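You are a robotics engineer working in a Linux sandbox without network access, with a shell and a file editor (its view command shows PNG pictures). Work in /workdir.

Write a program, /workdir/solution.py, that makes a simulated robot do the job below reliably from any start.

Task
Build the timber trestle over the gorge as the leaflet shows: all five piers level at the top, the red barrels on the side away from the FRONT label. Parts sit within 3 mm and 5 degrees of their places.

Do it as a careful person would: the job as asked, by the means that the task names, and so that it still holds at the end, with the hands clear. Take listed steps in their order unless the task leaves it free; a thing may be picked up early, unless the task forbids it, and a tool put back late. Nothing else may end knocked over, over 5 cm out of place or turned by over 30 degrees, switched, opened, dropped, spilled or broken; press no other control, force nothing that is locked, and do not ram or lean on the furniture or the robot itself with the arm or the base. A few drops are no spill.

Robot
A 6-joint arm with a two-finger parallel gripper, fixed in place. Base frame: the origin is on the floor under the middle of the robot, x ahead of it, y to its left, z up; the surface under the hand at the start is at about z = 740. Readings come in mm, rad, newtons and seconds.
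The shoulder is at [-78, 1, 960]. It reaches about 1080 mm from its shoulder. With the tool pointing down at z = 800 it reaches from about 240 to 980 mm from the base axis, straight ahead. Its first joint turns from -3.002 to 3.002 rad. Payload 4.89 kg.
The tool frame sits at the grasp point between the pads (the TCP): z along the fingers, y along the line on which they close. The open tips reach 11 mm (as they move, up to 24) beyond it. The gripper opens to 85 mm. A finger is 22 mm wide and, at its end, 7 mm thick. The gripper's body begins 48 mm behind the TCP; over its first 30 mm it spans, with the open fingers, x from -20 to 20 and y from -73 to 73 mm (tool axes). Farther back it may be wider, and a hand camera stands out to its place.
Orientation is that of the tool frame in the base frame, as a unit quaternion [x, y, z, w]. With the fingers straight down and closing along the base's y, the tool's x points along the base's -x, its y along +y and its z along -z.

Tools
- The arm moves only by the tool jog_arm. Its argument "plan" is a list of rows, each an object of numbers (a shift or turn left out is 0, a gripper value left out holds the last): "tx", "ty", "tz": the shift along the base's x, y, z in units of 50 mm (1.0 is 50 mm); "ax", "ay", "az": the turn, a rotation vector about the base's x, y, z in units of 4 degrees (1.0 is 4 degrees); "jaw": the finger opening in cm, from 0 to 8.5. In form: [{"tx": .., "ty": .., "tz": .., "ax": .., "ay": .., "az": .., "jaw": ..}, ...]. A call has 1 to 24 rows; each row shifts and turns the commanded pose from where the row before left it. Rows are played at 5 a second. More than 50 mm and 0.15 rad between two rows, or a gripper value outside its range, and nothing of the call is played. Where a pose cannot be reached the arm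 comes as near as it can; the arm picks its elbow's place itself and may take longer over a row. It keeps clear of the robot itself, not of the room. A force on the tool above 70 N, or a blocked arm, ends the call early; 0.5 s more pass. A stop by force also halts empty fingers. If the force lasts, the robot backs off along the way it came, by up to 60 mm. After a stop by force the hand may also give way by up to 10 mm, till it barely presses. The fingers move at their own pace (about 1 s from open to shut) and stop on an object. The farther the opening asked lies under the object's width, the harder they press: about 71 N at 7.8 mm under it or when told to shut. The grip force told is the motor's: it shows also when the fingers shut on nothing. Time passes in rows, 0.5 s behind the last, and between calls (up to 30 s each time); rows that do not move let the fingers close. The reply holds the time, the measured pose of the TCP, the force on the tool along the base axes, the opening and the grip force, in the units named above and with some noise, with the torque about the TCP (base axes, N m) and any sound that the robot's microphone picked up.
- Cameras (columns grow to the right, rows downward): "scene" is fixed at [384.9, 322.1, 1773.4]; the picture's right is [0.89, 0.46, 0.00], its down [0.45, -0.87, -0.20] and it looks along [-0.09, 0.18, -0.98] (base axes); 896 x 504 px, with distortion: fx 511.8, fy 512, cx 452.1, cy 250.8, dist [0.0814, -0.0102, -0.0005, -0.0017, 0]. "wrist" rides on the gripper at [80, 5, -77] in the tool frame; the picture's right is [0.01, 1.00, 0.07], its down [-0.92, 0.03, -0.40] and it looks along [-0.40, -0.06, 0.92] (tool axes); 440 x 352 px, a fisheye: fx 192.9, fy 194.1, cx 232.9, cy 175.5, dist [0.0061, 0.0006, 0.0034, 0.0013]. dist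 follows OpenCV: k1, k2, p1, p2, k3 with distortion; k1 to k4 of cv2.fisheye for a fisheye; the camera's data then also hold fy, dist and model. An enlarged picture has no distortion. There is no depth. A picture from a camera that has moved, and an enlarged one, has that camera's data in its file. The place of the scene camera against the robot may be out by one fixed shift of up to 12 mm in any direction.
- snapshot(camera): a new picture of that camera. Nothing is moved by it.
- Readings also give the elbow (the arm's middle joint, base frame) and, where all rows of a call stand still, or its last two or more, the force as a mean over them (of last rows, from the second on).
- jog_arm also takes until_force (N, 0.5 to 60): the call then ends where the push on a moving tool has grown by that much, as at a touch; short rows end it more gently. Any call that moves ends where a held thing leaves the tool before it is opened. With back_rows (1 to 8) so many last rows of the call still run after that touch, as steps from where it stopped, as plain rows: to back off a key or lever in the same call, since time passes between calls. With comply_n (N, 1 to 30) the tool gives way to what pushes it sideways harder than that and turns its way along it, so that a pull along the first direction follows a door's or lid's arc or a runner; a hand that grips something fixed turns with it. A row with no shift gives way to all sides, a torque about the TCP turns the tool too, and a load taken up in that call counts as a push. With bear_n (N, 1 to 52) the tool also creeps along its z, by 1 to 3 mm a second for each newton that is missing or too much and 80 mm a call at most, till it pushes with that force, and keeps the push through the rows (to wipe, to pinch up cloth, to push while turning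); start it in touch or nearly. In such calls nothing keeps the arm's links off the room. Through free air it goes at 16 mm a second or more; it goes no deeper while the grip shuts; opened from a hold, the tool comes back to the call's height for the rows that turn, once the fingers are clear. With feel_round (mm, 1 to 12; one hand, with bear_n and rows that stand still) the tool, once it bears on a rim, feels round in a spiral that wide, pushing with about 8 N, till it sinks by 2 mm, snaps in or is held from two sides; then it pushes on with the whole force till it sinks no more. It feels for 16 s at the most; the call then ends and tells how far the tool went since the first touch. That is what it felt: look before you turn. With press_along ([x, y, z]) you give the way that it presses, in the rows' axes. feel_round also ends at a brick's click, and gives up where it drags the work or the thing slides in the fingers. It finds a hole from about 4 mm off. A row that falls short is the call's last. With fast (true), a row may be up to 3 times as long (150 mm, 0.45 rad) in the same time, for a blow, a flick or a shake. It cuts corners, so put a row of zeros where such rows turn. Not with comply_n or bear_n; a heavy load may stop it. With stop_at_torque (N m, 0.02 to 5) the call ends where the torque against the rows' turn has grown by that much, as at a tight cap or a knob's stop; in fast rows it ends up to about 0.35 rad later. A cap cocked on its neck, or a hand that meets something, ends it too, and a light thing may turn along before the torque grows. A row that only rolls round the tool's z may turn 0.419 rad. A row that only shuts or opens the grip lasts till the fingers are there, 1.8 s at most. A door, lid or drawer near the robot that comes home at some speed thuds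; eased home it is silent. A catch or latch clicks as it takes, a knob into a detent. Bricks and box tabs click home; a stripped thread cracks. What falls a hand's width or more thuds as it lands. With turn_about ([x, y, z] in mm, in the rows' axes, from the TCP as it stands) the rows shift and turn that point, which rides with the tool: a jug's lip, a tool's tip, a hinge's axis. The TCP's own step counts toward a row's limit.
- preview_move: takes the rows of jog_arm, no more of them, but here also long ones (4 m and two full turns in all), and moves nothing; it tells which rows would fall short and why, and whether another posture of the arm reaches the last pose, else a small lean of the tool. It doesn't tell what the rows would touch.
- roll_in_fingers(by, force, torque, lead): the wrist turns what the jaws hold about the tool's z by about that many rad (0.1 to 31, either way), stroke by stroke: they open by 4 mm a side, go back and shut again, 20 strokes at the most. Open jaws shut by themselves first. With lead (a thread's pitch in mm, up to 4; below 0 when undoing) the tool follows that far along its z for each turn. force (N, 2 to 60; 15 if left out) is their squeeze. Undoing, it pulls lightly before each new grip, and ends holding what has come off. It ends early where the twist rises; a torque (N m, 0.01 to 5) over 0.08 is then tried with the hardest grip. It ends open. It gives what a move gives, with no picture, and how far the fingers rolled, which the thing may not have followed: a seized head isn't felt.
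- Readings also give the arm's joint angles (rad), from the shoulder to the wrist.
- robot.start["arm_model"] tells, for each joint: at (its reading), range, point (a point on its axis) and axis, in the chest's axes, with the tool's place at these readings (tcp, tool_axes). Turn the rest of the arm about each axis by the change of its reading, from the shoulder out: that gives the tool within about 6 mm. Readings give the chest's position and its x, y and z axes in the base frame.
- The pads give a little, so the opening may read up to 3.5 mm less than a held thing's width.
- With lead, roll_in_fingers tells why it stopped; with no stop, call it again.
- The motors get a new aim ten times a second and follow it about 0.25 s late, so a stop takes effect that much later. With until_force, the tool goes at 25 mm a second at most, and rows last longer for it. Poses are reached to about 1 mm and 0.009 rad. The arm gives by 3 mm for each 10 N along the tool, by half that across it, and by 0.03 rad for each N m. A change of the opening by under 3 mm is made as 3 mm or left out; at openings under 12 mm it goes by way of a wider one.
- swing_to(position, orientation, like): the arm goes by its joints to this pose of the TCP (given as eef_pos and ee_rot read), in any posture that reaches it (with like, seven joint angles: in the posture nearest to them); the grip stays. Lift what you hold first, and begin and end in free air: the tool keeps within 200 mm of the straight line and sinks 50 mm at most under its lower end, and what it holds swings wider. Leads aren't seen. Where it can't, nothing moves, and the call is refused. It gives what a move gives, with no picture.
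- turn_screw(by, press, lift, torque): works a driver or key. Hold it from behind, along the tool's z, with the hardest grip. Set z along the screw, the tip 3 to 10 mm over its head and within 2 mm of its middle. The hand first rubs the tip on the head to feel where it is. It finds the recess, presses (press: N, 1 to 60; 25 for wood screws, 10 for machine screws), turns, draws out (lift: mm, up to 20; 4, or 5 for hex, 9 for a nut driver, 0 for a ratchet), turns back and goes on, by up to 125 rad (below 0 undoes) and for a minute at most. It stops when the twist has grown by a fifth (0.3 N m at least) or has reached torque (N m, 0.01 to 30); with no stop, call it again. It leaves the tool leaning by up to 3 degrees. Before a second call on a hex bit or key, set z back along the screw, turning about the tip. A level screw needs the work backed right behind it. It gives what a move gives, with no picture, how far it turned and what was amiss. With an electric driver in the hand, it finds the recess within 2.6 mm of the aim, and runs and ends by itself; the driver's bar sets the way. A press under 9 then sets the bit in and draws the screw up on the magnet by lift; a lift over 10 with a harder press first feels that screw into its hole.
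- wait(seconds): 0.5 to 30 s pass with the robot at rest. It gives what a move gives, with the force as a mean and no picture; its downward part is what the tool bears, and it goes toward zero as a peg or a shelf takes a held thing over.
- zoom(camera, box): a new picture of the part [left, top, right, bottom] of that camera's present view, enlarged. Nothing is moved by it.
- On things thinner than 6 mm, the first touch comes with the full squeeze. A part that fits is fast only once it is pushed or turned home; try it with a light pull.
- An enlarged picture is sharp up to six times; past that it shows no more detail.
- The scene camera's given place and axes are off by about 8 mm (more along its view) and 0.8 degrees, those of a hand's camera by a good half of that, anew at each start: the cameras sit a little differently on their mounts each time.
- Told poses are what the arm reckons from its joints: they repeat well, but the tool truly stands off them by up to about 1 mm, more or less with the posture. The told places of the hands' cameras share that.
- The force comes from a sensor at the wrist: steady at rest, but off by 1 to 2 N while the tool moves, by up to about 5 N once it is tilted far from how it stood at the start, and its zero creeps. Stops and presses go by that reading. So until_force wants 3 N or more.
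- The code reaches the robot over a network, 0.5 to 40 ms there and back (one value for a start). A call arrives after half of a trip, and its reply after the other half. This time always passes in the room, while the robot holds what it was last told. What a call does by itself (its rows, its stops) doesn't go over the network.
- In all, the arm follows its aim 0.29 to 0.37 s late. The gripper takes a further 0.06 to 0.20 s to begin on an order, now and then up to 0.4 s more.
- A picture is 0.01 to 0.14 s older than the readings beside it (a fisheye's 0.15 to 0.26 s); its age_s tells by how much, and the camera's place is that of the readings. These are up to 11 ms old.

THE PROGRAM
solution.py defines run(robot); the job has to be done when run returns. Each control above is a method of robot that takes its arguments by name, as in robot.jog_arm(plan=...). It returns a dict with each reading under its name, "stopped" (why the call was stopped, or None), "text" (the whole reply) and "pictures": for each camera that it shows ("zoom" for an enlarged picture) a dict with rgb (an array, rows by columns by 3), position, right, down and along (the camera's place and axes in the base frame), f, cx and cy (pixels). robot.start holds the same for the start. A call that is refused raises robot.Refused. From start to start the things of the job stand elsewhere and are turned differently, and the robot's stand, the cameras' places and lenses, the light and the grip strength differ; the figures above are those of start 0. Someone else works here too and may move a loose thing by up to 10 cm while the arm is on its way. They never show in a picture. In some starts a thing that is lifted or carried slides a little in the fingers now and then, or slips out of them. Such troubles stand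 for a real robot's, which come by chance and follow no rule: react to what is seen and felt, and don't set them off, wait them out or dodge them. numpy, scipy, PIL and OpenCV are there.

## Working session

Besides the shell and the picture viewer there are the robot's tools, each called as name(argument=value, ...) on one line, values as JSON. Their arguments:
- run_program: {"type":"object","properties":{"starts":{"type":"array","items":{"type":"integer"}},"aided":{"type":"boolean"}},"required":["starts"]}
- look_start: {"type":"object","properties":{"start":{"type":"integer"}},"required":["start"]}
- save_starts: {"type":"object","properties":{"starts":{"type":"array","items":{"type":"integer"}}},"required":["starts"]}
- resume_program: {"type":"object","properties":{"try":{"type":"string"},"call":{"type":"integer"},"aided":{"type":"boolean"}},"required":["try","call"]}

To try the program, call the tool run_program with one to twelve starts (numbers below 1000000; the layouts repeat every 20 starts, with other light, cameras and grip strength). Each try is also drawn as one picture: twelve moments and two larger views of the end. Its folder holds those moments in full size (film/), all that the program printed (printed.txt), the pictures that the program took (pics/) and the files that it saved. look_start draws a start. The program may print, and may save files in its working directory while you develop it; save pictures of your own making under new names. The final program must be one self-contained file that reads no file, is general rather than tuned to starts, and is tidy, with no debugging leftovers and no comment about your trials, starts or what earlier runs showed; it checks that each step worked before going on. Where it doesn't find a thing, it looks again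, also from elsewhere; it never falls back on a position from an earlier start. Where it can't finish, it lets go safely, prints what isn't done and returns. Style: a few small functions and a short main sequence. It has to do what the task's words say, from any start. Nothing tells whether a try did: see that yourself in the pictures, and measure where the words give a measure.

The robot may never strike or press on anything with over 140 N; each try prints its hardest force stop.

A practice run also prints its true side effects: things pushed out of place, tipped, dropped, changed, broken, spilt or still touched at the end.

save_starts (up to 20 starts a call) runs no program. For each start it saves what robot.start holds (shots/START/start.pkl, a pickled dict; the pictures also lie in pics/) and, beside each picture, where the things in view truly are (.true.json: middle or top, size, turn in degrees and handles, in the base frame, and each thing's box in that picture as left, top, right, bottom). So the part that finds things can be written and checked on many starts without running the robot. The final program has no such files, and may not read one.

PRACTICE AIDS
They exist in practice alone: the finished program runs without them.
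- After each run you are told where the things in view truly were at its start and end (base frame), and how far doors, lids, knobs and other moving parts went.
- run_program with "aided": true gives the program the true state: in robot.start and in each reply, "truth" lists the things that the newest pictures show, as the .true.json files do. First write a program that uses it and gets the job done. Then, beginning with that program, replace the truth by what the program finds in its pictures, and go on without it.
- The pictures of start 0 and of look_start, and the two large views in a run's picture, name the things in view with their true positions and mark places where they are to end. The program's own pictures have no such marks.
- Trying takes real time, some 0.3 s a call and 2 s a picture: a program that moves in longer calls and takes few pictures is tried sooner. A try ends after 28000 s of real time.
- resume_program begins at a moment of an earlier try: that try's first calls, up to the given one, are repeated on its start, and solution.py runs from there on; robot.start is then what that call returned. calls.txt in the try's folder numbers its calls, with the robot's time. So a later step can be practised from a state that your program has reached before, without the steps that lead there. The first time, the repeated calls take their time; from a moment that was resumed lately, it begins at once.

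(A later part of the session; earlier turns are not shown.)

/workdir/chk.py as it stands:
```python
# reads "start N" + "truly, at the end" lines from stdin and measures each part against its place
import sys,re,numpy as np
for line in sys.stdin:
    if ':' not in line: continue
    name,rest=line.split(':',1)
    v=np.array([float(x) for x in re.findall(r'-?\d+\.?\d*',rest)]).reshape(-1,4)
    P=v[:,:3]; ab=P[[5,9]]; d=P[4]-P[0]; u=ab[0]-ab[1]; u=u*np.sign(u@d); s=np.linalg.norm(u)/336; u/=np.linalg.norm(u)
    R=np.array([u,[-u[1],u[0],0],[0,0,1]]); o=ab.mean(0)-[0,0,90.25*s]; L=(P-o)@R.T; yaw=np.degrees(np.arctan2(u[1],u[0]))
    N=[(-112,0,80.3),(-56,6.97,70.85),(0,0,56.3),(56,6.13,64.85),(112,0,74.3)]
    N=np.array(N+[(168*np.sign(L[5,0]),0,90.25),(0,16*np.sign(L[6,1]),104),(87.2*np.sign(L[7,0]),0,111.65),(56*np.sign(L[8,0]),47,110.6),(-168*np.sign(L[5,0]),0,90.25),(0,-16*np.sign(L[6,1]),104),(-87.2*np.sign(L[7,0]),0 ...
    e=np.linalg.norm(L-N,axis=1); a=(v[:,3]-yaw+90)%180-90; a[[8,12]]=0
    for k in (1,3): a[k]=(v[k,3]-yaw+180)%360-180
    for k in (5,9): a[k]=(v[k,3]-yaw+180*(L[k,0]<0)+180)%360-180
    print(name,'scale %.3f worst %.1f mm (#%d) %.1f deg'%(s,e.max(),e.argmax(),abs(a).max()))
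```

View /workdir/runs/055_start165/film.png

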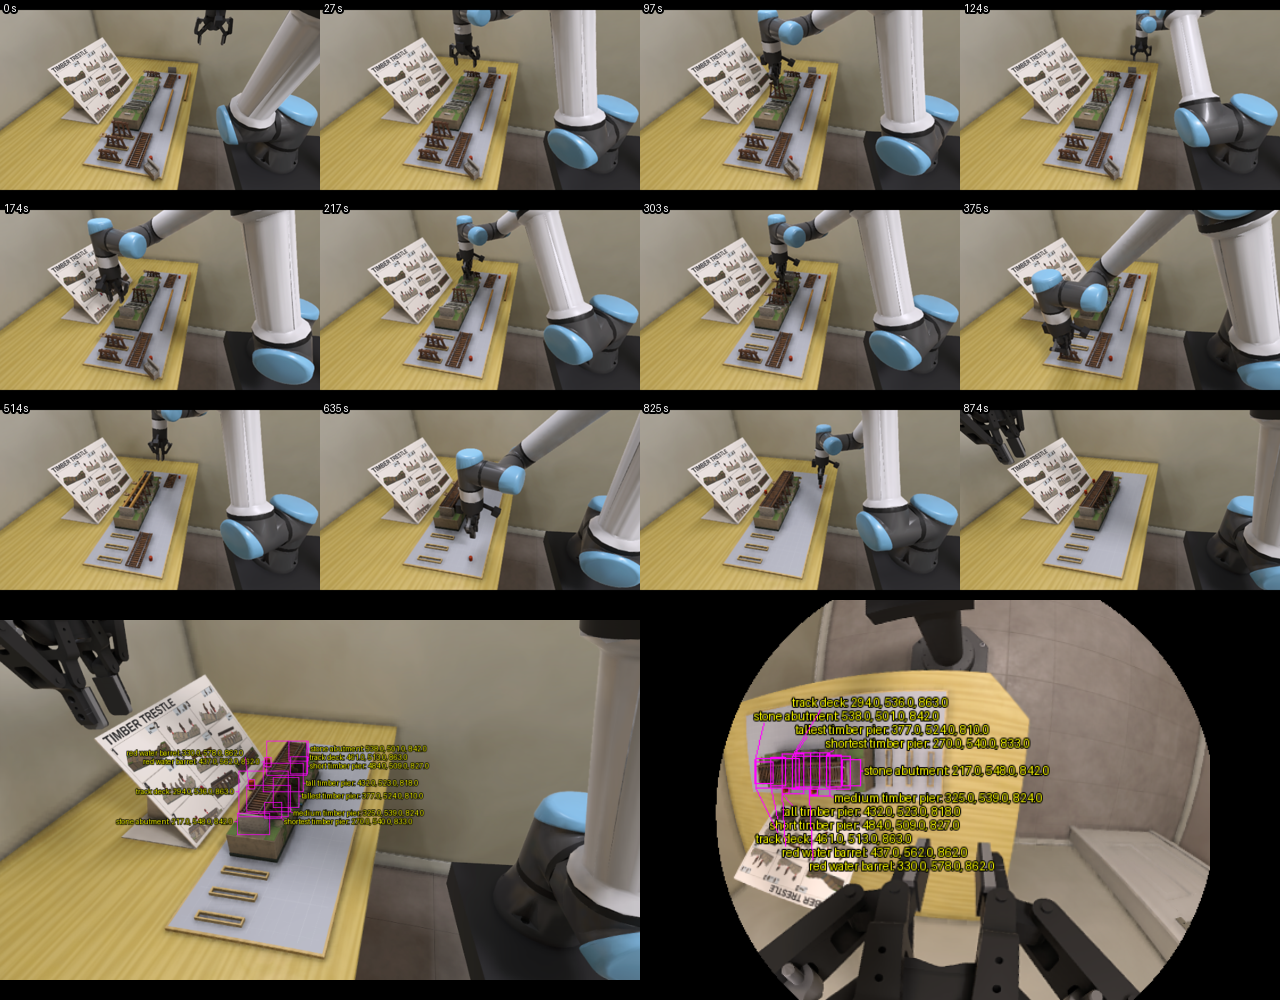

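run_program(starts=[170,171,172,173,174,175,176,177,178,179])

```text
start 170: the program ran to its end; ended at 1334 s after 1113 calls; force stops 0; side effects: none; picture: runs/056_start170/film.png
truly, at the start (base frame, mm): shortest timber pier middle [458.0, 789.0, 773.0], turned -174.0 degrees; medium timber pier middle [-136.0, 732.0, 787.0], turned 6.0 degrees; tallest timber pier middle [-77.0, 732.0, 796.0], turned -174.0 degrees; tall timber pier middle [399.0, 789.0, 793.0], turned 6.0 degrees; short timber pier middle [-193.0, 719.0, 779.0], turned -174.0 degrees; stone abutment middle [-45.0, 601.0, 775.0], turned -76.0 degrees; long stringer middle [164.0, 655.0, 757.0], turned 6.0 degrees; track deck middle [-187.0, 567.0, 758.0], turned 96.0 degrees; red water barrel middle [-130.0, 563.0, 760.0], turned -152.0 degrees; stone abutment middle [565.0, 638.0, 775.0], turned -88.0 degrees; long stringer middle [203.0, 601.0, 757.0], turned -6.0 degrees; track deck middle [478.0, 688.0, 758.0], turned -156.0 degrees; red water barrel middle [475.0, 606.0, 760.0], turned -51.0 degrees; plaster gorge middle [162.0, 757.0, 787.0], turned 6.0 degrees; trestle kit board middle [168.0, 699.0, 751.0], turned 6.0 degrees
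truly, at the end (base frame, mm): shortest timber pier middle [53.0, 746.0, 830.0], turned -174.0 degrees; medium timber pier middle [106.0, 759.0, 821.0], turned 6.0 degrees; tallest timber pier middle [162.0, 758.0, 806.0], turned -174.0 degrees; tall timber pier middle [216.0, 769.0, 815.0], turned 6.0 degrees; short timber pier middle [270.0, 769.0, 824.0], turned 6.0 degrees; stone abutment middle [-2.0, 740.0, 839.0], turned -174.0 degrees; long stringer middle [164.0, 742.0, 853.0], turned -174.0 degrees; track deck middle [247.0, 767.0, 860.0], turned 6.0 degrees; red water barrel middle [211.0, 809.0, 859.0], turned -155.0 degrees; stone abutment middle [325.0, 775.0, 839.0], turned 6.0 degrees; long stringer middle [161.0, 774.0, 853.0], turned -174.0 degrees; track deck middle [77.0, 749.0, 860.0], turned -174.0 degrees; red water barrel middle [102.0, 798.0, 859.0], turned -51.0 degrees
Next: the tallest pier
Next: the abutment
Next: the abutment
Next: the medium pier
Next: the tall pier
Trouble: the fingers did not shut on it
Next: the tall pier
Next: the shortest pier
Next: the short pier
Trouble: the fingers did not shut on it
Next: the short pier
Trouble: the fingers did not shut on it
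Next: the short pier
Trouble: the fingers did not shut on it
Next: the short pier
Trouble: the fingers did not shut on it
Next: the short pier
Trouble: the fingers did not shut on it
Next: the short pier
Trouble: the fingers did not shut on it
Next: the short pier
Trouble: the fingers did not shut on it
Next: the short pier
Trouble: the fingers did not shut on it
Next: the short pier
Trouble: the fingers did not shut on it
Next: the short pier
Trouble: the fingers did not shut on it
Next: the short pier
Next: the stringer
Next: the stringer
Next: the deck
Next: the deck
Next: the barrel
Next: the barrel
The trestle is built.

start 171: the program ran to its end; ended at 787 s after 630 calls; force stops 0; side effects: none; picture: runs/056_start171/film.png
truly, at the start (base frame, mm): shortest timber pier middle [510.0, 660.0, 778.0], turned 179.0 degrees; medium timber pier middle [-84.0, 675.0, 793.0], turned -1.0 degrees; tallest timber pier middle [-25.0, 667.0, 802.0], turned 179.0 degrees; tall timber pier middle [452.0, 667.0, 799.0], turned -1.0 degrees; short timber pier middle [-142.0, 669.0, 784.0], turned 179.0 degrees; stone abutment middle [-26.0, 549.0, 780.0], turned 92.0 degrees; long stringer middle [211.0, 545.0, 763.0], turned 179.0 degrees; track deck middle [-156.0, 562.0, 763.0], turned -170.0 degrees; red water barrel middle [-109.0, 514.0, 766.0], turned 3.0 degrees; stone abutment middle [564.0, 680.0, 780.0], turned -8.0 degrees; long stringer middle [212.0, 512.0, 763.0], turned 179.0 degrees; track deck middle [503.0, 541.0, 763.0], turned -174.0 degrees; red water barrel middle [536.0, 486.0, 766.0], turned -118.0 degrees; plaster gorge middle [213.0, 664.0, 792.0], turned -1.0 degrees; trestle kit board middle [212.0, 606.0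, 756.0], turned -1.0 degrees; trestle leaflet middle [108.0, 898.0, 881.0], turned -2.0 degrees
truly, at the end (base frame, mm): shortest timber pier middle [104.0, 666.0, 835.0], turned 179.0 degrees; medium timber pier middle [159.0, 672.0, 826.0], turned -1.0 degrees; tallest timber pier middle [213.0, 665.0, 811.0], turned 179.0 degrees; tall timber pier middle [268.0, 670.0, 820.0], turned -1.0 degrees; short timber pier middle [322.0, 663.0, 829.0], turned 179.0 degrees; stone abutment middle [377.0, 662.0, 845.0], turned -1.0 degrees; long stringer middle [214.0, 649.0, 858.0], turned 179.0 degrees; track deck middle [299.0, 664.0, 866.0], turned 179.0 degrees; red water barrel middle [159.0, 711.0, 864.0], turned 4.0 degrees; stone abutment middle [49.0, 667.0, 845.0], turned 179.0 degrees; long stringer middle [214.0, 680.0, 858.0], turned 179.0 degrees; track deck middle [128.0, 666.0, 866.0], turned 179.0 degrees; red water barrel middle [268.0, 710.0, 864.0], turned -119.0 degrees
Next: the tallest pier
Next: the abutment
Next: the abutment
Next: the medium pier
Next: the tall pier
Next: the shortest pier
Next: the short pier
Next: the stringer
Next: the stringer
Next: the deck
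Next: the deck
Trouble: stopped in row 6: the held thing left the tool; the commanded pose is now the measured one
Next: the deck
Next: the barrel
Next: the barrel
The trestle is built.

start 172: the program ran to its end; ended at 701 s after 567 calls; force stops 0; side effects: none; picture: runs/056_start172/film.png
truly, at the start (base frame, mm): shortest timber pier middle [644.0, 534.0, 763.0], turned 176.0 degrees; medium timber pier middle [78.0, 583.0, 777.0], turned -4.0 degrees; tallest timber pier middle [133.0, 572.0, 786.0], turned 176.0 degrees; tall timber pier middle [588.0, 544.0, 783.0], turned -4.0 degrees; short timber pier middle [22.0, 580.0, 769.0], turned 176.0 degrees; stone abutment middle [339.0, 368.0, 765.0], turned -46.0 degrees; long stringer middle [364.0, 456.0, 748.0], turned -179.0 degrees; track deck middle [83.0, 475.0, 749.0], turned 171.0 degrees; red water barrel middle [16.0, 430.0, 751.0], turned 48.0 degrees; stone abutment middle [702.0, 503.0, 765.0], turned -132.0 degrees; long stringer middle [217.0, 646.0, 748.0], turned 175.0 degrees; track deck middle [465.0, 381.0, 749.0], turned 11.0 degrees; red water barrel middle [614.0, 462.0, 751.0], turned 84.0 degrees
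truly, at the end (base frame, mm): shortest timber pier middle [257.0, 563.0, 817.0], turned 176.0 degrees; medium timber pier middle [309.0, 566.0, 809.0], turned -5.0 degrees; tallest timber pier middle [361.0, 555.0, 795.0], turned 176.0 degrees; tall timber pier middle [413.0, 557.0, 803.0], turned -5.0 degrees; short timber pier middle [465.0, 547.0, 812.0], turned 176.0 degrees; stone abutment middle [517.0, 543.0, 827.0], turned -5.0 degrees; long stringer middle [362.0, 570.0, 839.0], turned 176.0 degrees; track deck middle [442.0, 549.0, 847.0], turned -5.0 degrees; red water barrel middle [313.0, 603.0, 845.0], turned 46.0 degrees; stone abutment middle [205.0, 567.0, 827.0], turned 176.0 degrees; long stringer middle [360.0, 541.0, 839.0], turned 176.0 degrees; track deck middle [279.0, 562.0, 847.0], turned -4.0 degrees; red water barrel middle [416.0, 595.0, 845.0], turned 85.0 degrees
Next: the tallest pier
Next: the abutment
Next: the abutment
Next: the medium pier
Next: the tall pier
Next: the shortest pier
Next: the short pier
Next: the stringer
Next: the stringer
Next: the deck
Next: the deck
Next: the barrel
Next: the barrel
The trestle is built.

start 173: the program ran to its end; ended at 710 s after 562 calls; force stops 0; side effects: none; picture: runs/056_start173/film.png
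truly, at the start (base frame, mm): shortest timber pier middle [470.0, 758.0, 775.0], turned -168.0 degrees; medium timber pier middle [-93.0, 644.0, 789.0], turned 12.0 degrees; tallest timber pier middle [-36.0, 649.0, 798.0], turned -168.0 degrees; tall timber pier middle [413.0, 751.0, 794.0], turned 12.0 degrees; short timber pier middle [-146.0, 626.0, 781.0], turned -168.0 degrees; stone abutment middle [-180.0, 705.0, 777.0], turned -87.0 degrees; long stringer middle [190.0, 599.0, 760.0], turned -160.0 degrees; track deck middle [-77.0, 549.0, 760.0], turned -169.0 degrees; red water barrel middle [-100.0, 468.0, 763.0], turned -78.0 degrees; stone abutment middle [223.0, 515.0, 777.0], turned -12.0 degrees; long stringer middle [202.0, 549.0, 760.0], turned -164.0 degrees; track deck middle [592.0, 646.0, 760.0], turned 170.0 degrees; red water barrel middle [517.0, 600.0, 763.0], turned -169.0 degrees; trestle kit board middle [201.0, 642.0, 754.0], turned 12.0 degrees; plaster gorge middle [189.0, 698.0, 788.0], turned 12.0 degrees
truly, at the end (base frame, mm): shortest timber pier middle [86.0, 676.0, 829.0], turned -168.0 degrees; medium timber pier middle [136.0, 693.0, 821.0], turned 12.0 degrees; tallest timber pier middle [189.0, 698.0, 807.0], turned -168.0 degrees; tall timber pier middle [240.0, 715.0, 815.0], turned 12.0 degrees; short timber pier middle [292.0, 720.0, 824.0], turned -168.0 degrees; stone abutment middle [344.0, 731.0, 839.0], turned 12.0 degrees; track deck middle [109.0, 680.0, 859.0], turned -168.0 degrees; red water barrel middle [128.0, 729.0, 858.0], turned -77.0 degrees; stone abutment middle [34.0, 665.0, 839.0], turned -168.0 degrees; long stringer middle [192.0, 683.0, 852.0], turned -168.0 degrees; track deck middle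 [269.0, 715.0, 859.0], turned 12.0 degrees; red water barrel middle [231.0, 753.0, 858.0], turned -170.0 degrees
Next: the tallest pier
Next: the abutment
Next: the abutment
Next: the medium pier
Next: the tall pier
Next: the shortest pier
Next: the short pier
Next: the stringer
Next: the stringer
Next: the deck
Next: the deck
Next: the barrel
Next: the barrel
The trestle is built.

start 174: the program ran to its end; ended at 1124 s after 878 calls; force stops 0; side effects: none; picture: runs/056_start174/film.png
truly, at the start (base frame, mm): shortest timber pier middle [485.0, 700.0, 763.0], turned -176.0 degrees; medium timber pier middle [-109.0, 664.0, 778.0], turned 4.0 degrees; tallest timber pier middle [-50.0, 661.0, 787.0], turned -176.0 degrees; tall timber pier middle [426.0, 702.0, 783.0], turned 4.0 degrees; short timber pier middle [-167.0, 653.0, 769.0], turned -176.0 degrees; stone abutment middle [41.0, 477.0, 765.0], turned 108.0 degrees; long stringer middle [191.0, 576.0, 747.0], turned -172.0 degrees; track deck middle [-92.0, 550.0, 748.0], turned 170.0 degrees; red water barrel middle [-125.0, 504.0, 751.0], turned -102.0 degrees; stone abutment middle [116.0, 466.0, 765.0], turned 44.0 degrees; long stringer middle [202.0, 543.0, 747.0], turned -172.0 degrees; track deck middle [496.0, 601.0, 748.0], turned -154.0 degrees; red water barrel middle [514.0, 545.0, 751.0], turned 23.0 degrees; trestle kit board middle [192.0, 620.0, 741.0], turned 4.0 degrees; plaster gorge middle [188.0, 679.0, 777.0], turned 4.0 degrees
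truly, at the end (base frame, mm): shortest timber pier middle [79.0, 671.0, 820.0], turned -176.0 degrees; medium timber pier middle [133.0, 682.0, 811.0], turned 4.0 degrees; tallest timber pier middle [188.0, 679.0, 796.0], turned -176.0 degrees; tall timber pier middle [242.0, 689.0, 805.0], turned 4.0 degrees; short timber pier middle [297.0, 687.0, 814.0], turned -176.0 degrees; stone abutment middle [352.0, 691.0, 829.0], turned 4.0 degrees; long stringer middle [188.0, 695.0, 843.0], turned -176.0 degrees; track deck middle [104.0, 673.0, 850.0], turned 4.0 degrees; red water barrel middle [130.0, 721.0, 849.0], turned -101.0 degrees; stone abutment middle [25.0, 667.0, 829.0], turned -176.0 degrees; long stringer middle [189.0, 664.0, 843.0], turned -176.0 degrees; track deck middle [273.0, 685.0, 850.0], turned -176.0 degrees; red water barrel middle [239.0, 729.0, 849.0], turned 21.0 degrees
Next: the tallest pier
Trouble: the fingers did not shut on it
Next: the tallest pier
Next: the abutment
Next: the abutment
Next: the medium pier
Trouble: the fingers did not shut on it
Next: the medium pier
Next: the tall pier
Next: the shortest pier
Trouble: the fingers did not shut on it
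Next: the shortest pier
Trouble: stopped in row 5: the held thing left the tool; the commanded pose is now the measured one
Next: the shortest pier
Trouble: it is not where it was
Next: the shortest pier
Next: the short pier
Trouble: the fingers did not shut on it
Next: the short pier
Next: the stringer
Next: the stringer
Next: the deck
Next: the deck
Next: the barrel
Next: the barrel
The trestle is built.

start 175: the program ran to its end; ended at 1073 s after 854 calls; force stops 0; side effects: none; picture: runs/056_start175/film.png
truly, at the start (base frame, mm): shortest timber pier middle [731.0, 497.0, 769.0], turned 168.0 degrees; medium timber pier middle [181.0, 620.0, 782.0], turned -12.0 degrees; tallest timber pier middle [234.0, 603.0, 791.0], turned 168.0 degrees; tall timber pier middle [678.0, 514.0, 788.0], turned -12.0 degrees; short timber pier middle [125.0, 626.0, 774.0], turned 168.0 degrees; stone abutment middle [216.0, 498.0, 771.0], turned 135.0 degrees; long stringer middle [447.0, 441.0, 754.0], turned 154.0 degrees; track deck middle [31.0, 533.0, 751.0], turned 168.0 degrees; red water barrel middle [116.0, 442.0, 757.0], turned -43.0 degrees; stone abutment middle [777.0, 500.0, 771.0], turned -154.0 degrees; long stringer middle [496.0, 325.0, 745.0], turned -14.0 degrees; track deck middle [764.0, 365.0, 754.0], turned -73.0 degrees; red water barrel middle [711.0, 324.0, 757.0], turned -119.0 degrees; trestle kit board middle [444.0, 501.0, 748.0], turned -12.0 degrees; plaster gorge middle [455.0, 555.0, 782.0], turned -12.0 degrees
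truly, at the end (base frame, mm): shortest timber pier middle [354.0, 577.0, 822.0], turned 168.0 degrees; medium timber pier middle [406.0, 573.0, 814.0], turned -12.0 degrees; tallest timber pier middle [455.0, 556.0, 800.0], turned 168.0 degrees; tall timber pier middle [507.0, 551.0, 808.0], turned -12.0 degrees; short timber pier middle [557.0, 534.0, 817.0], turned 168.0 degrees; stone abutment middle [607.0, 524.0, 832.0], turned -12.0 degrees; long stringer middle [459.0, 570.0, 844.0], turned 168.0 degrees; track deck middle [534.0, 539.0, 851.0], turned -12.0 degrees; red water barrel middle [414.0, 610.0, 850.0], turned -43.0 degrees; stone abutment middle [303.0, 588.0, 832.0], turned 168.0 degrees; long stringer middle [453.0, 541.0, 844.0], turned 168.0 degrees; track deck middle [376.0, 573.0, 851.0], turned 168.0 degrees; red water barrel middle [515.0, 588.0, 850.0], turned -122.0 degrees
Next: the tallest pier
Next: the abutment
Trouble: stopped in row 5: the held thing left the tool; the commanded pose is now the measured one
Next: the abutment
Next: the abutment
Next: the medium pier
Next: the tall pier
Next: the shortest pier
Next: the short pier
Next: the stringer
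Trouble: stopped in row 10: the held thing left the tool; the commanded pose is now the measured one
Next: the stringer
Next: the stringer
Next: the stringer
Next: the deck
Next: the deck
Next: the barrel
Next: the barrel
Trouble: stopped in row 11: the held thing left the tool; the commanded pose is now the measured one
Next: the barrel
The trestle is built.

start 176: the program ran to its end; ended at 700 s after 577 calls; force stops 0; side effects: none; picture: runs/056_start176/film.png
truly, at the start (base frame, mm): shortest timber pier middle [746.0, 452.0, 776.0], turned 167.0 degrees; medium timber pier middle [185.0, 591.0, 790.0], turned -13.0 degrees; tallest timber pier middle [239.0, 572.0, 799.0], turned 167.0 degrees; tall timber pier middle [692.0, 471.0, 796.0], turned -13.0 degrees; short timber pier middle [128.0, 598.0, 782.0], turned 167.0 degrees; stone abutment middle [305.0, 377.0, 778.0], turned -177.0 degrees; long stringer middle [441.0, 415.0, 761.0], turned 169.0 degrees; track deck middle [171.0, 492.0, 762.0], turned 167.0 degrees; red water barrel middle [141.0, 436.0, 764.0], turned 158.0 degrees; stone abutment middle [819.0, 473.0, 778.0], turned -61.0 degrees; long stringer middle [611.0, 277.0, 761.0], turned 166.0 degrees; track deck middle [697.0, 342.0, 762.0], turned 164.0 degrees; red water barrel middle [714.0, 287.0, 764.0], turned 37.0 degrees
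truly, at the end (base frame, mm): shortest timber pier middle [361.0, 543.0, 831.0], turned 167.0 degrees; medium timber pier middle [415.0, 537.0, 823.0], turned -13.0 degrees; tallest timber pier middle [465.0, 518.0, 809.0], turned 167.0 degrees; tall timber pier middle [518.0, 512.0, 817.0], turned -13.0 degrees; short timber pier middle [568.0, 494.0, 826.0], turned 167.0 degrees; stone abutment middle [620.0, 482.0, 841.0], turned -13.0 degrees; long stringer middle [461.0, 504.0, 854.0], turned 167.0 degrees; track deck middle [545.0, 500.0, 861.0], turned 167.0 degrees; red water barrel middle [424.0, 574.0, 860.0], turned 158.0 degrees; stone abutment middle [310.0, 555.0, 841.0], turned 167.0 degrees; long stringer middle [468.0, 533.0, 854.0], turned 167.0 degrees; track deck middle [384.0, 537.0, 861.0], turned 167.0 degrees; red water barrel middle [527.0, 550.0, 860.0], turned 36.0 degrees
Next: the tallest pier
Next: the abutment
Next: the abutment
Next: the medium pier
Next: the tall pier
Next: the shortest pier
Next: the short pier
Next: the stringer
Next: the stringer
Next: the deck
Next: the deck
Next: the barrel
Next: the barrel
The trestle is built.

start 177: the program ran to its end; ended at 1175 s after 1146 calls; force stops 0; side effects: none; picture: runs/056_start177/film.png
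truly, at the start (base frame, mm): shortest timber pier middle [727.0, 634.0, 769.0], turned 170.0 degrees; medium timber pier middle [134.0, 744.0, 784.0], turned -10.0 degrees; tallest timber pier middle [191.0, 727.0, 793.0], turned 170.0 degrees; tall timber pier middle [669.0, 650.0, 790.0], turned -10.0 degrees; short timber pier middle [74.0, 748.0, 775.0], turned 170.0 degrees; stone abutment middle [40.0, 576.0, 771.0], turned -82.0 degrees; long stringer middle [416.0, 595.0, 753.0], turned 165.0 degrees; track deck middle [127.0, 634.0, 754.0], turned 166.0 degrees; red water barrel middle [90.0, 584.0, 757.0], turned 86.0 degrees; stone abutment middle [642.0, 384.0, 751.0], turned -103.0 degrees; long stringer middle [376.0, 487.0, 753.0], turned 162.0 degrees; track deck middle [693.0, 527.0, 754.0], turned 171.0 degrees; red water barrel middle [707.0, 463.0, 757.0], turned 50.0 degrees
truly, at the end (base frame, mm): shortest timber pier middle [321.0, 705.0, 827.0], turned 170.0 degrees; medium timber pier middle [377.0, 702.0, 817.0], turned -10.0 degrees; tallest timber pier middle [430.0, 686.0, 803.0], turned 170.0 degrees; tall timber pier middle [485.0, 682.0, 812.0], turned -10.0 degrees; short timber pier middle [539.0, 666.0, 821.0], turned 170.0 degrees; stone abutment middle [266.0, 715.0, 837.0], turned 170.0 degrees; long stringer middle [427.0, 670.0, 850.0], turned -10.0 degrees; track deck middle [468.0, 592.0, 758.0], turned -10.0 degrees; red water barrel middle [90.0, 584.0, 757.0], turned 86.0 degrees; stone abutment middle [594.0, 657.0, 837.0], turned -10.0 degrees; long stringer middle [433.0, 701.0, 850.0], turned 170.0 degrees; track deck middle [346.0, 701.0, 858.0], turned 170.0 degrees; red water barrel middle [707.0, 463.0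, 757.0], turned 50.0 degrees
Next: the tallest pier
Next: the abutment
Trouble: stopped in row 5: the held thing left the tool; the commanded pose is now the measured one
Next: the abutment
Next: the abutment
Next: the abutment
Next: the medium pier
Next: the tall pier
Next: the shortest pier
Next: the short pier
Next: the stringer
Next: the stringer
Next: the deck
Next: the deck
Trouble: stopped in row 10: the held thing left the tool; the commanded pose is now the measured one
Next: the deck
Trouble: the hand cannot get at it
Next: the deck
Trouble: the hand cannot get at it
Next: the deck
Trouble: the hand cannot get at it
Next: the deck
Trouble: the hand cannot get at it
Next: the deck
Trouble: the hand cannot get at it
Next: the deck
Trouble: the hand cannot get at it
Next: the deck
Trouble: the hand cannot get at it
Next: the deck
Trouble: the hand cannot get at it
Next: the deck
Trouble: the hand cannot get at it
Next: the deck
Trouble: the hand cannot get at it
Next: the deck
Trouble: the hand cannot get at it
Stopped, as the deck could not be placed. Not placed: deck, barrel, barrel.

start 178: the program ran to its end; ended at 846 s after 711 calls; force stops 0; side effects: none; picture: runs/056_start178/film.png
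truly, at the start (base frame, mm): shortest timber pier middle [730.0, 203.0, 776.0], turned 144.0 degrees; medium timber pier middle [259.0, 557.0, 790.0], turned -36.0 degrees; tallest timber pier middle [302.0, 517.0, 799.0], turned 144.0 degrees; tall timber pier middle [687.0, 242.0, 796.0], turned -36.0 degrees; short timber pier middle [208.0, 585.0, 781.0], turned 144.0 degrees; stone abutment middle [208.0, 401.0, 778.0], turned -170.0 degrees; long stringer middle [410.0, 539.0, 760.0], turned 143.0 degrees; track deck middle [88.0, 499.0, 759.0], turned -152.0 degrees; red water barrel middle [150.0, 448.0, 763.0], turned -50.0 degrees; stone abutment middle [441.0, 92.0, 758.0], turned 38.0 degrees; long stringer middle [419.0, 258.0, 760.0], turned 144.0 degrees; track deck middle [667.0, 132.0, 761.0], turned -14.0 degrees; red water barrel middle [603.0, 90.0, 763.0], turned -79.0 degrees
truly, at the end (base frame, mm): shortest timber pier middle [405.0, 441.0, 832.0], turned 144.0 degrees; medium timber pier middle [453.0, 414.0, 823.0], turned -36.0 degrees; tallest timber pier middle [493.0, 377.0, 808.0], turned 144.0 degrees; tall timber pier middle [540.0, 350.0, 817.0], turned -36.0 degrees; short timber pier middle [580.0, 313.0, 826.0], turned 144.0 degrees; stone abutment middle [362.0, 473.0, 841.0], turned 144.0 degrees; long stringer middle [484.0, 364.0, 855.0], turned 144.0 degrees; track deck middle [561.0, 327.0, 862.0], turned 144.0 degrees; red water barrel middle [475.0, 446.0, 861.0], turned -50.0 degrees; stone abutment middle [624.0, 281.0, 841.0], turned -36.0 degrees; long stringer middle [502.0, 390.0, 855.0], turned 144.0 degrees; track deck middle [425.0, 427.0, 862.0], turned -36.0 degrees; red water barrel middle [564.0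, 382.0, 861.0], turned -81.0 degrees
Next: the tallest pier
Next: the abutment
Next: the abutment
Next: the medium pier
Trouble: stopped in row 5: the held thing left the tool; the commanded pose is now the measured one
Next: the medium pier
Next: the tall pier
Next: the shortest pier
Next: the short pier
Next: the stringer
Next: the stringer
Trouble: stopped in row 10: the arm was blocked; the commanded pose is now the measured one
Next: the stringer
Next: the deck
Next: the deck
Next: the barrel
Next: the barrel
The trestle is built.

start 179: the program ran to its end; ended at 1107 s after 919 calls; force stops 0; side effects: none; picture: runs/056_start179/film.png
truly, at the start (base frame, mm): shortest timber pier middle [317.0, 800.0, 762.0], turned -165.0 degrees; medium timber pier middle [-244.0, 661.0, 776.0], turned 15.0 degrees; tallest timber pier middle [-187.0, 669.0, 785.0], turned -165.0 degrees; tall timber pier middle [260.0, 791.0, 782.0], turned 15.0 degrees; short timber pier middle [-311.0, 639.0, 768.0], turned -167.0 degrees; stone abutment middle [-344.0, 572.0, 756.0], turned -23.0 degrees; long stringer middle [66.0, 627.0, 747.0], turned -168.0 degrees; track deck middle [-205.0, 572.0, 748.0], turned 6.0 degrees; red water barrel middle [-234.0, 498.0, 750.0], turned 57.0 degrees; stone abutment middle [195.0, 577.0, 764.0], turned -78.0 degrees; long stringer middle [57.0, 591.0, 747.0], turned -166.0 degrees; track deck middle [345.0, 708.0, 748.0], turned 28.0 degrees; red water barrel middle [348.0, 644.0, 750.0], turned 57.0 degrees
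truly, at the end (base frame, mm): shortest timber pier middle [-65.0, 701.0, 817.0], turned -165.0 degrees; medium timber pier middle [-16.0, 721.0, 809.0], turned 15.0 degrees; tallest timber pier middle [37.0, 728.0, 795.0], turned -165.0 degrees; tall timber pier middle [87.0, 747.0, 803.0], turned 14.0 degrees; short timber pier middle [140.0, 754.0, 812.0], turned -166.0 degrees; stone abutment middle [191.0, 767.0, 827.0], turned 14.0 degrees; long stringer middle [42.0, 713.0, 840.0], turned 14.0 degrees; track deck middle [116.0, 748.0, 847.0], turned -166.0 degrees; red water barrel middle [-25.0, 758.0, 846.0], turned 58.0 degrees; stone abutment middle [-117.0, 688.0, 827.0], turned -165.0 degrees; long stringer middle [33.0, 743.0, 840.0], turned -166.0 degrees; track deck middle [-43.0, 707.0, 847.0], turned 14.0 degrees; red water barrel middle [77.0, 784.0, 846.0], turned 56.0 degrees
Next: the tallest pier
Next: the abutment
Next: the abutment
Next: the medium pier
Next: the tall pier
Next: the shortest pier
Next: the short pier
Trouble: stopped in row 7: the held thing left the tool; the commanded pose is now the measured one
Next: the short pier
Next: the stringer
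Next: the stringer
Trouble: stopped in row 14: the held thing left the tool; the commanded pose is now the measured one
Next: the stringer
Next: the deck
Next: the deck
Trouble: the fingers did not shut on it
Next: the deck
Trouble: stopped in row 12: the held thing left the tool; the commanded pose is now the measured one
Next: the deck
Trouble: the fingers did not shut on it
Next: the deck
Next: the barrel
Next: the barrel
The trestle is built.
```

```bash
cd /workdir && python3 chk.py <<'E'
170: 53 746 830 -174 106 759 821 6 162 758 806 -174 216 769 815 6 270 769 824 6 -2 740 839 -174 164 742 853 -174 247 767 860 6 211 809 859 -155 325 775 839 6 161 774 853 -174 77 749 860 -174 102 798 859 -51
171: 104 666 835 179 159 672 826 -1 213 665 811 179 268 670 820 -1 322 663 829 179 377 662 845 -1 214 649 858 179 299 664 866 179 159 711 864 4 49 667 845 179 214 680 858 179 128 666 866 179 268 710 864 -119
172: 257 563 817 176 309 566 809 -5 361 555 795 176 413 557 803 -5 465 547 812 176 517 543 827 -5 362 570 839 176 442 549 847 -5 313 603 845 46 205 567 827 176 360 541 839 176 279 562 847 -4 416 595 845 85
174: 79 671 820 -176 133 682 811 4 188 679 796 -176 242 689 805 4 297 687 814 -176 352 691 829 4 188 695 843 -176 104 673 850 4 130 721 849 -101 25 667 829 -176 189 664 843 -176 273 685 850 -176 239 729 849 21
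175: 354 577 822 168 406 573 814 -12 455 556 800 168 507 551 808 -12 557 534 817 168 607 524 832 -12 459 570 844 168 534 539 851 -12 414 610 850 -43 303 588 832 168 453 541 844 168 376 573 851 168 515 588 850 -122
176: 361 543 831 167 415 537 823 -13 465 518 809 167 518 512 817 -13 568 494 826 167 620 482 841 -13 461 504 854 167 545 500 861 167 424 574 860 158 310 555 841 167 468 533 854 167 384 537 861 167 527 550 860 36
178: 405 441 832 144 453 414 823 -36 493 377 808 144 540 350 817 -36 580 313 826 144 362 473 841 144 484 364 855 144 561 327 862 144 475 446 861 -50 624 281 841 -36 502 390 855 144 425 427 862 -36 564 382 861 -81
179: -65 701 817 -165 -16 721 809 15 37 728 795 -165 87 747 803 14 140 754 812 -166 191 767 827 14 42 713 840 14 116 748 847 -166 -25 758 846 58 -117 688 827 -165 33 743 840 -166 -43 707 847 14 77 784 846 56
E
cat src/4*.py | head -0; ls src; wc -l src/*
```

```text
170 scale 0.979 worst 1.6 mm (#10) 0.1 deg
171 scale 0.976 worst 1.3 mm (#6) 0.1 deg
172 scale 0.931 worst 1.3 mm (#11) 0.6 deg
174 scale 0.976 worst 1.1 mm (#1) 0.2 deg
175 scale 0.925 worst 1.4 mm (#10) 0.1 deg
176 scale 0.948 worst 0.9 mm (#0) 0.3 deg
178 scale 0.967 worst 1.3 mm (#8) 0.2 deg
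179 scale 0.946 worst 1.2 mm (#6) 0.6 deg
0_dev.py
1_shapes.py
2_vision.py
3_arm.py
4_kit.py
5_site.py
6_plan.py
7_work.py
8_main.py
   18 src/0_dev.py
  253 src/1_shapes.py
  206 src/2_vision.py
  177 src/3_arm.py
   78 src/4_kit.py
  426 src/5_site.py
  198 src/6_plan.py
  290 src/7_work.py
  121 src/8_main.py
 1767 total
```

View /workdir/runs/056_start177/film.png

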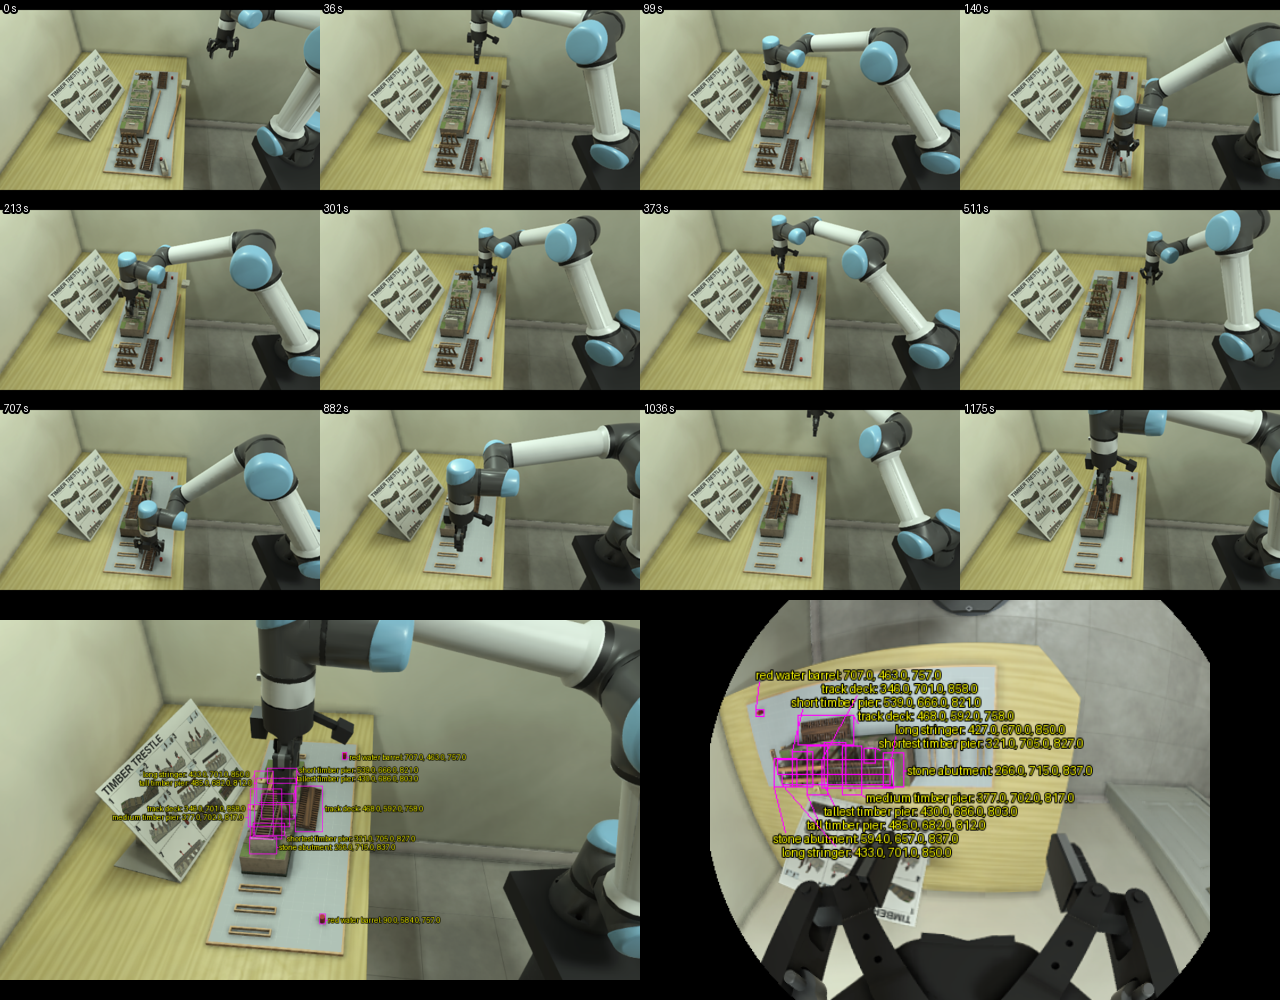

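```bash
cd /workdir && cat src/0_dev.py src/1_shapes.py | sed -n 1,275p
```

```text
import time, pickle  #DEV
T0, NOTES = time.time(), []  #DEV
def pack(views): return [dict(rgb=v.rgb, f=v.f, centre=v.centre, told=v.told, tool=v.screens[0][1], opening=v.opening) for v in views]  #DEV
def note(tag, views, site, before, seen, text, **more):  #DEV
    NOTES.append(tag); n = len(NOTES); print('  [%d] %s %s' % (n, tag, text))  #DEV
    state = dict(kit=site.kit, scale=site.scale, gorge=site.gorge.pose, loose=[(p.kind.name, p.pose) for p in site.loose], built=[(site.places.index(k), p.pose) for k, p in site.built.items()])  #DEV
    pickle.dump(dict(tag=tag, views=pack(views), trim=views[0].trim if views else None, state=state, kind=seen and seen.kind.name, before=before, seen=seen and seen.pose, **more), open('n%03d.pkl' % n, 'wb'))  #DEV
OPT = dict()  #DEV
TROUBLES, DROPS, RNG, STEP = [], [], [], []  #DEV
def dev_start(robot):  #DEV
    RNG.append(np.random.default_rng(int(robot.start['pictures']['wrist']['rgb'].sum()) // 20000 + OPT.get('seed', 0)))  #DEV
    for group in OPT.get('drop', ()): DROPS.append(int(RNG[0].choice(group)))  #DEV
def dev_drop(arm, site, poses):  #DEV
    if STEP[0] in DROPS and norm((poses[-1][:3, 3] - site.places[STEP[0]].middle)[:2] @ site.kit[:2, 1]) < 70 and poses[-1][2, 3] > site.places[STEP[0]].middle[2] + 25:  #DEV
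        DROPS.remove(STEP[0]); way = [(k, p) for k in range(1, len(poses)) for p in path(poses[k - 1], poses[k], step=10., swing=99)[1:]]  #DEV
        k, p = way[int(RNG[0].uniform(*OPT.get('when', (.1, 1))) * len(way))]  #DEV
        arm.go(*poses[:k], p, step=25.); arm.jaws(85); arm.jaws(0)  #DEV
        raise Trouble('practice drop')  #DEV
"""Builds the timber trestle over the gorge.

Every part is found by fitting its shape to the edges in hand-camera pictures. It is measured
again in the fingers, set down under a force limit and checked in its place.
Lengths are in mm; poses are 4x4 matrices. The kit's frame lies on the board under the middle of
the gorge, with x along the bridge and y away from the FRONT label.
"""
from collections import Counter
from contextlib import contextmanager
from copy import copy
from dataclasses import dataclass, replace
from functools import cached_property, lru_cache
from itertools import islice, product

import cv2
import numpy as np
from numpy.linalg import inv, norm
from scipy.optimize import linprog
from scipy.spatial import ConvexHull
from scipy.spatial.transform import Rotation


# ---------------------------------------------------------------- poses

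def shift(x=0., y=0., z=0.):
    pose = np.eye(4)
    pose[:3, 3] = x, y, z
    return pose


def turn(x=0., y=0., z=0.):
    """The turn by a rotation vector in degrees."""
    pose = np.eye(4)
    pose[:3, :3] = cv2.Rodrigues(np.radians([x, y, z]))[0]
    return pose


def turn_of(pose):
    return Rotation.from_matrix(pose[:3, :3]).as_rotvec(degrees=True)


def yaw_of(pose):
    return np.degrees(np.arctan2(pose[1, 0] - pose[0, 1], pose[0, 0] + pose[1, 1]))


def tilt_of(pose):
    return np.degrees(np.arctan2(norm(pose[:2, 2]), pose[2, 2]))


def apply(pose, points):
    return np.asarray(points) @ pose[:3, :3].T + pose[:3, 3]


def unit(vectors):
    return vectors / np.maximum(norm(vectors, axis=-1, keepdims=True), 1e-9)


def grid(*axes):
    return np.stack(np.meshgrid(*axes, indexing='ij'), -1).reshape(-1, len(axes)).astype(float)


X, Y, Z = np.eye(3)
DOWN = turn(y=180)
LOG = []  #DEV


# ---------------------------------------------------------------- shapes

class Solid:
    """A union of convex pieces with points along its edges; `plain` pieces only fill space."""

    def __init__(self, pieces, plain=(), scale=1., step=2.):
        self.pieces = [scale * piece for piece in (*pieces, *plain)]
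        self.hulls = [ConvexHull(piece) for piece in self.pieces]
        self.shown, self.step = self.hulls[:len(pieces)], step
        planes = [np.unique(hull.equations.round(4), axis=0) for hull in self.hulls]
        self.planes = np.vstack(planes).astype(np.float32)
        self.faces = [slice(end - len(own), end) for own, end in zip(planes, np.cumsum([len(own) for own in planes]))]
        points = np.vstack(self.pieces)
        self.corners = points[ConvexHull(points).vertices]
        self.middle = (points.min(0) + points.max(0)) / 2
        self.radius = norm(points - self.middle, axis=1).max()

    def heights(self, points):
        return self.planes[:, :3] @ points.T.astype(np.float32) + self.planes[:, 3:]

    def contains(self, points):
        heights = self.heights(points)
        return np.any([heights[faces].max(0) < 0 for faces in self.faces], 0)

    def hides(self, points, eye):
        """Which points have some of the solid between them and the eye."""
        near, far = self.heights(points) + .05, self.heights(eye[None]) + .05
        cut = near / np.where(near == far, 1e-6, near - far)
        enter, leave = cut * (near >= far), 1 + (cut - 1) * (near < far)
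        return np.any([enter[faces].max(0, initial=0) < leave[faces].min(0, initial=1) for faces in self.faces], 0)

    @cached_property
    def edges(self):
        """Rows of a point, its edge's direction and the normals of the two faces beside it."""
        rows = []
        for hull in self.shown:
            for (face, k), other in np.ndenumerate(hull.neighbors):
                left, right = hull.equations[[face, other], :3]
                if face < other and left @ right < .9999:
                    a, b = hull.points[np.delete(hull.simplices[face], k)]
                    count = round(norm(b - a) / self.step)
                    rows += [(a + (b - a) * (i + .5) / count, unit(b - a), left, right) for i in range(count)]
        rows = np.array(rows)
        at, _, left, right = rows.transpose(1, 0, 2)
        covered = np.c_[self.contains(at + .1 * left - .02 * right), self.contains(at + .1 * right - .02 * left)]
        nook = (covered.sum(1) == 1) & self.contains(at + np.where(covered[:, :1], .4 * left + right, left + .4 * right))
        rows[:, 2:][covered] *= -1
        return rows[nook | ~covered.any(1)]

    @cached_property
    def merit(self):
        """How much each edge point counts: more where few run its way, as at the ends of a beam."""
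        way = abs(self.edges[:, 1]).argmax(1)
        return np.bincount(way)[way] ** -.6

    @cached_property
    def skin(self):
        """Rows of a point and its normal, spread over the faces."""
        corners = np.vstack([hull.points[hull.simplices] for hull in self.shown])
        normals = np.vstack([hull.equations[:, :3] for hull in self.shown])
        area = norm(np.cross(corners[:, 1] - corners[:, 0], corners[:, 2] - corners[:, 0]), axis=1)
        random = np.random.default_rng(0)
        pick = random.choice(len(area), max(500, int(area.sum() / 30)), p=area / area.sum())
        at = np.einsum('ij,ijk->ik', random.dirichlet(np.ones(3), len(pick)), corners[pick])
        return np.stack([at, normals[pick]], 1)[~self.contains(at + .1 * normals[pick])]

    @cached_property
    def points(self):
        return np.vstack([self.corners, self.edges[:, 0], self.skin[:, 0]])


def box(x, y, z):
    """A box from three ranges; a single number is half of a centred range."""
    return grid(*[(-side, side) if np.isscalar(side) else side for side in (x, y, z)])


def prism(xs, outline):
    return np.array([(x, y, z) for x in xs for y, z in outline], float)


def lathe(profile, sides):
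    angles = np.arange(sides) * 2 * np.pi / sides
    return np.array([(r * np.cos(a), r * np.sin(a), z) for a in angles for r, z in profile])


def frame(x, width, length, profile):
    """Four mitred walls; the profile lists (inset, height)."""
    sides = [[(x + s * (width - d), e * (length - d), z) for d, z in profile for e in (-1, 1)] for s in (-1, 1)]
    ends = [[(x + e * (width - d), s * (length - d), z) for d, z in profile for e in (-1, 1)] for s in (-1, 1)]
    return list(np.array(sides + ends))


def lugs(xs, z):
    """The three blocks that make the stringers' two notches."""
    return [prism(xs, [(a, z), (b, z), (a, z + 1.7), (b, z + 1.7), (a + 1.6, z + 4.6), (b - 1.6, z + 4.6)])
            for a, b in ((-27.1, -21.4), (-10.6, 10.6), (21.4, 27.1))]


# The kit at its nominal size. A pier's rank runs from 0 (shortest) to 4 (tallest).
SOCKET_X = (-112, 112, -56, 56, 0)
HOLDER_X = (305, -365, -305, 245, -245)
KEY_X, BANK_Z, CAP_Z, PIN_Y = 168, 66, 98, 47
BOARD = box(400, (-214.5, 95.5), (-9, 0))


def pier_height(rank):
    return 40 + 12 * rank


def pier_shape(rank):
    top, spread, platform = pier_height(rank), 1.68 * rank, rank in (2, 3)
    pieces = [box(4, (-36, 56 if platform else 36), (top - 6.7, top)), box(4.55, 41.7 + spread, (0, 10))]
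    for side in (-1, 1):
        for high, low in ((27, 34.7 + spread), (11, 11)):
            post = [(side * y + d, z) for y, z in ((high, top - 6.7), (low, 10)) for d in (-3.2, 3.2)]
            pieces.append(prism((-3.2, 3.2), post))
        ends = np.array([(-side * 30, top - 9.9), (side * (36.6 + spread), 13.7)])
        across = unit(ends[1] - ends[0])[::-1] * (1.8, -1.8)
        pieces.append(prism((side * 3.2, side * 4.4), [*(ends + across), *(ends - across)]))
    if platform:
        pieces += [box(10, (35, 59), (top, top + 3)), lathe([(2.2, 3), (2.2, 8.5), (1.2, 9.7)], 10) + (0, PIN_Y, top)]
    return pieces + lugs((-4, 4), top), []


def abutment_shape():
    wall = np.vstack([box((-13, -6), 29, (31.6, 45.5)), box((-13, -8), 29, (48.5,))])
    return [box(13, 29, (0, 31.6)), wall] + lugs((-1, 11), 32), [box(12.5, 28.5, (31, 32))]


def stringer_shape():
    return [np.vstack([box(173 - inset, 5 - inset, (z,)) for inset, z in ((0, 12), (0, 1.2), (.54, .54), (1.2, 0))])], []


def deck_shape():
    ties = [box((x - 2.5, x + 2.5), 28.5, (5, 9.3)) for x in np.linspace(-84, 84, 19)]
    guards = [box(86.5, (side * 24.5, side * 28.5), (9.3, 12.8)) for side in (-1, 1)]
    rails = [box(86.4, (side * 15.9, side * 17.9), (9.3, 13.3)) for side in (-1, 1)]
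    return ties + guards + rails + [box(78, 10.5, (0, 5))], [box(84, 26, (5.4, 5.7))]


def barrel_shape():
    hole, hoops = lathe([(2.6, 0), (2.6, .5)], 10), [lathe([(7.22, z), (7.22, z + 1.2)], 18) for z in (3.1, 15)]
    return [lathe([(6.48, .15), (7.15, 4.4), (7.15, 14.7), (6.48, 19.15)], 18), hole, *hoops], []


def gorge_shape():
    pieces, ground = [box(200, 57.8, (0, 11))], [(-153, BANK_Z), (153, BANK_Z)]
    for rank, x in enumerate(SOCKET_X):
        floor = CAP_Z - pier_height(rank)
        profile = [(0, floor), (0, floor + 9), (1.9, floor + 9), (3.3, floor + 7.5), (3.3, floor)]
        pieces += frame(x, 8, 45.2 + 1.68 * rank, profile)
        ground += [(x - 9, floor + 2), (x + 9, floor + 2)]
    for side in (-1, 1):
        key = np.vstack([box(4, 14, (0, 5)), box(2.8, 12.8, (6.3,))]) + (side * KEY_X, 0, BANK_Z)
        pieces += [key, box((side * 153.3, side * 198.7), 56.5, (11, BANK_Z + .2))]
    ground.sort()
    slopes = [np.vstack([box((x,), 56.5, (0, z)) for x, z in pair]) for pair in zip(ground, ground[1:])]
    return pieces, slopes


def holders_shape():
    profile = [(0, 0), (0, 8), (3, 8), (3, 0)]
    return [wall for rank, x in enumerate(HOLDER_X) for wall in frame(x, 9, 46.3 + 1.68 * rank, profile)], []


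def tip_reach(opening):
    """How far the finger tips lie beyond the TCP."""
    return np.sqrt(57 ** 2 - (opening / 2 - 6) ** 2) - 32.8


@lru_cache(None)
def hand_solid(opening):
    """The gripper and its cameras in the tool frame, for a whole number of mm between the pads."""
    y, z = opening / 2, tip_reach(opening)
    knuckle = box(19.5, (y + 1, y + 31), (z - 56, z - 39))
    finger = [box(11, (y, y + 7), (z - 39, z)), box(8, (y + 7, y + 15), (z - 39, z - 6)),
              np.vstack([knuckle, box(19.5, (6, 68), (-98, -82))])]
    body = [box(20, 38, (-95, -48)), lathe([(44, -85), (44, -150)], 8), lathe([(55, -150), (55, -260)], 8)]
    cameras = [np.vstack([box((66, 104), (-10, 20), (-108, -69)), box((35,), 8, (-135, -115))]),
               box((-72, -30), 20, (-128, -82))]
    return Solid(finger + [piece * (1, -1, 1) for piece in finger] + body + cameras, step=3.)


@lru_cache(None)
def hand_screen(opening):
    """The pieces of the hand that stand in its own camera's view, with a margin along the pads."""
    return Solid(hand_solid(opening - 2).pieces[:7])
```

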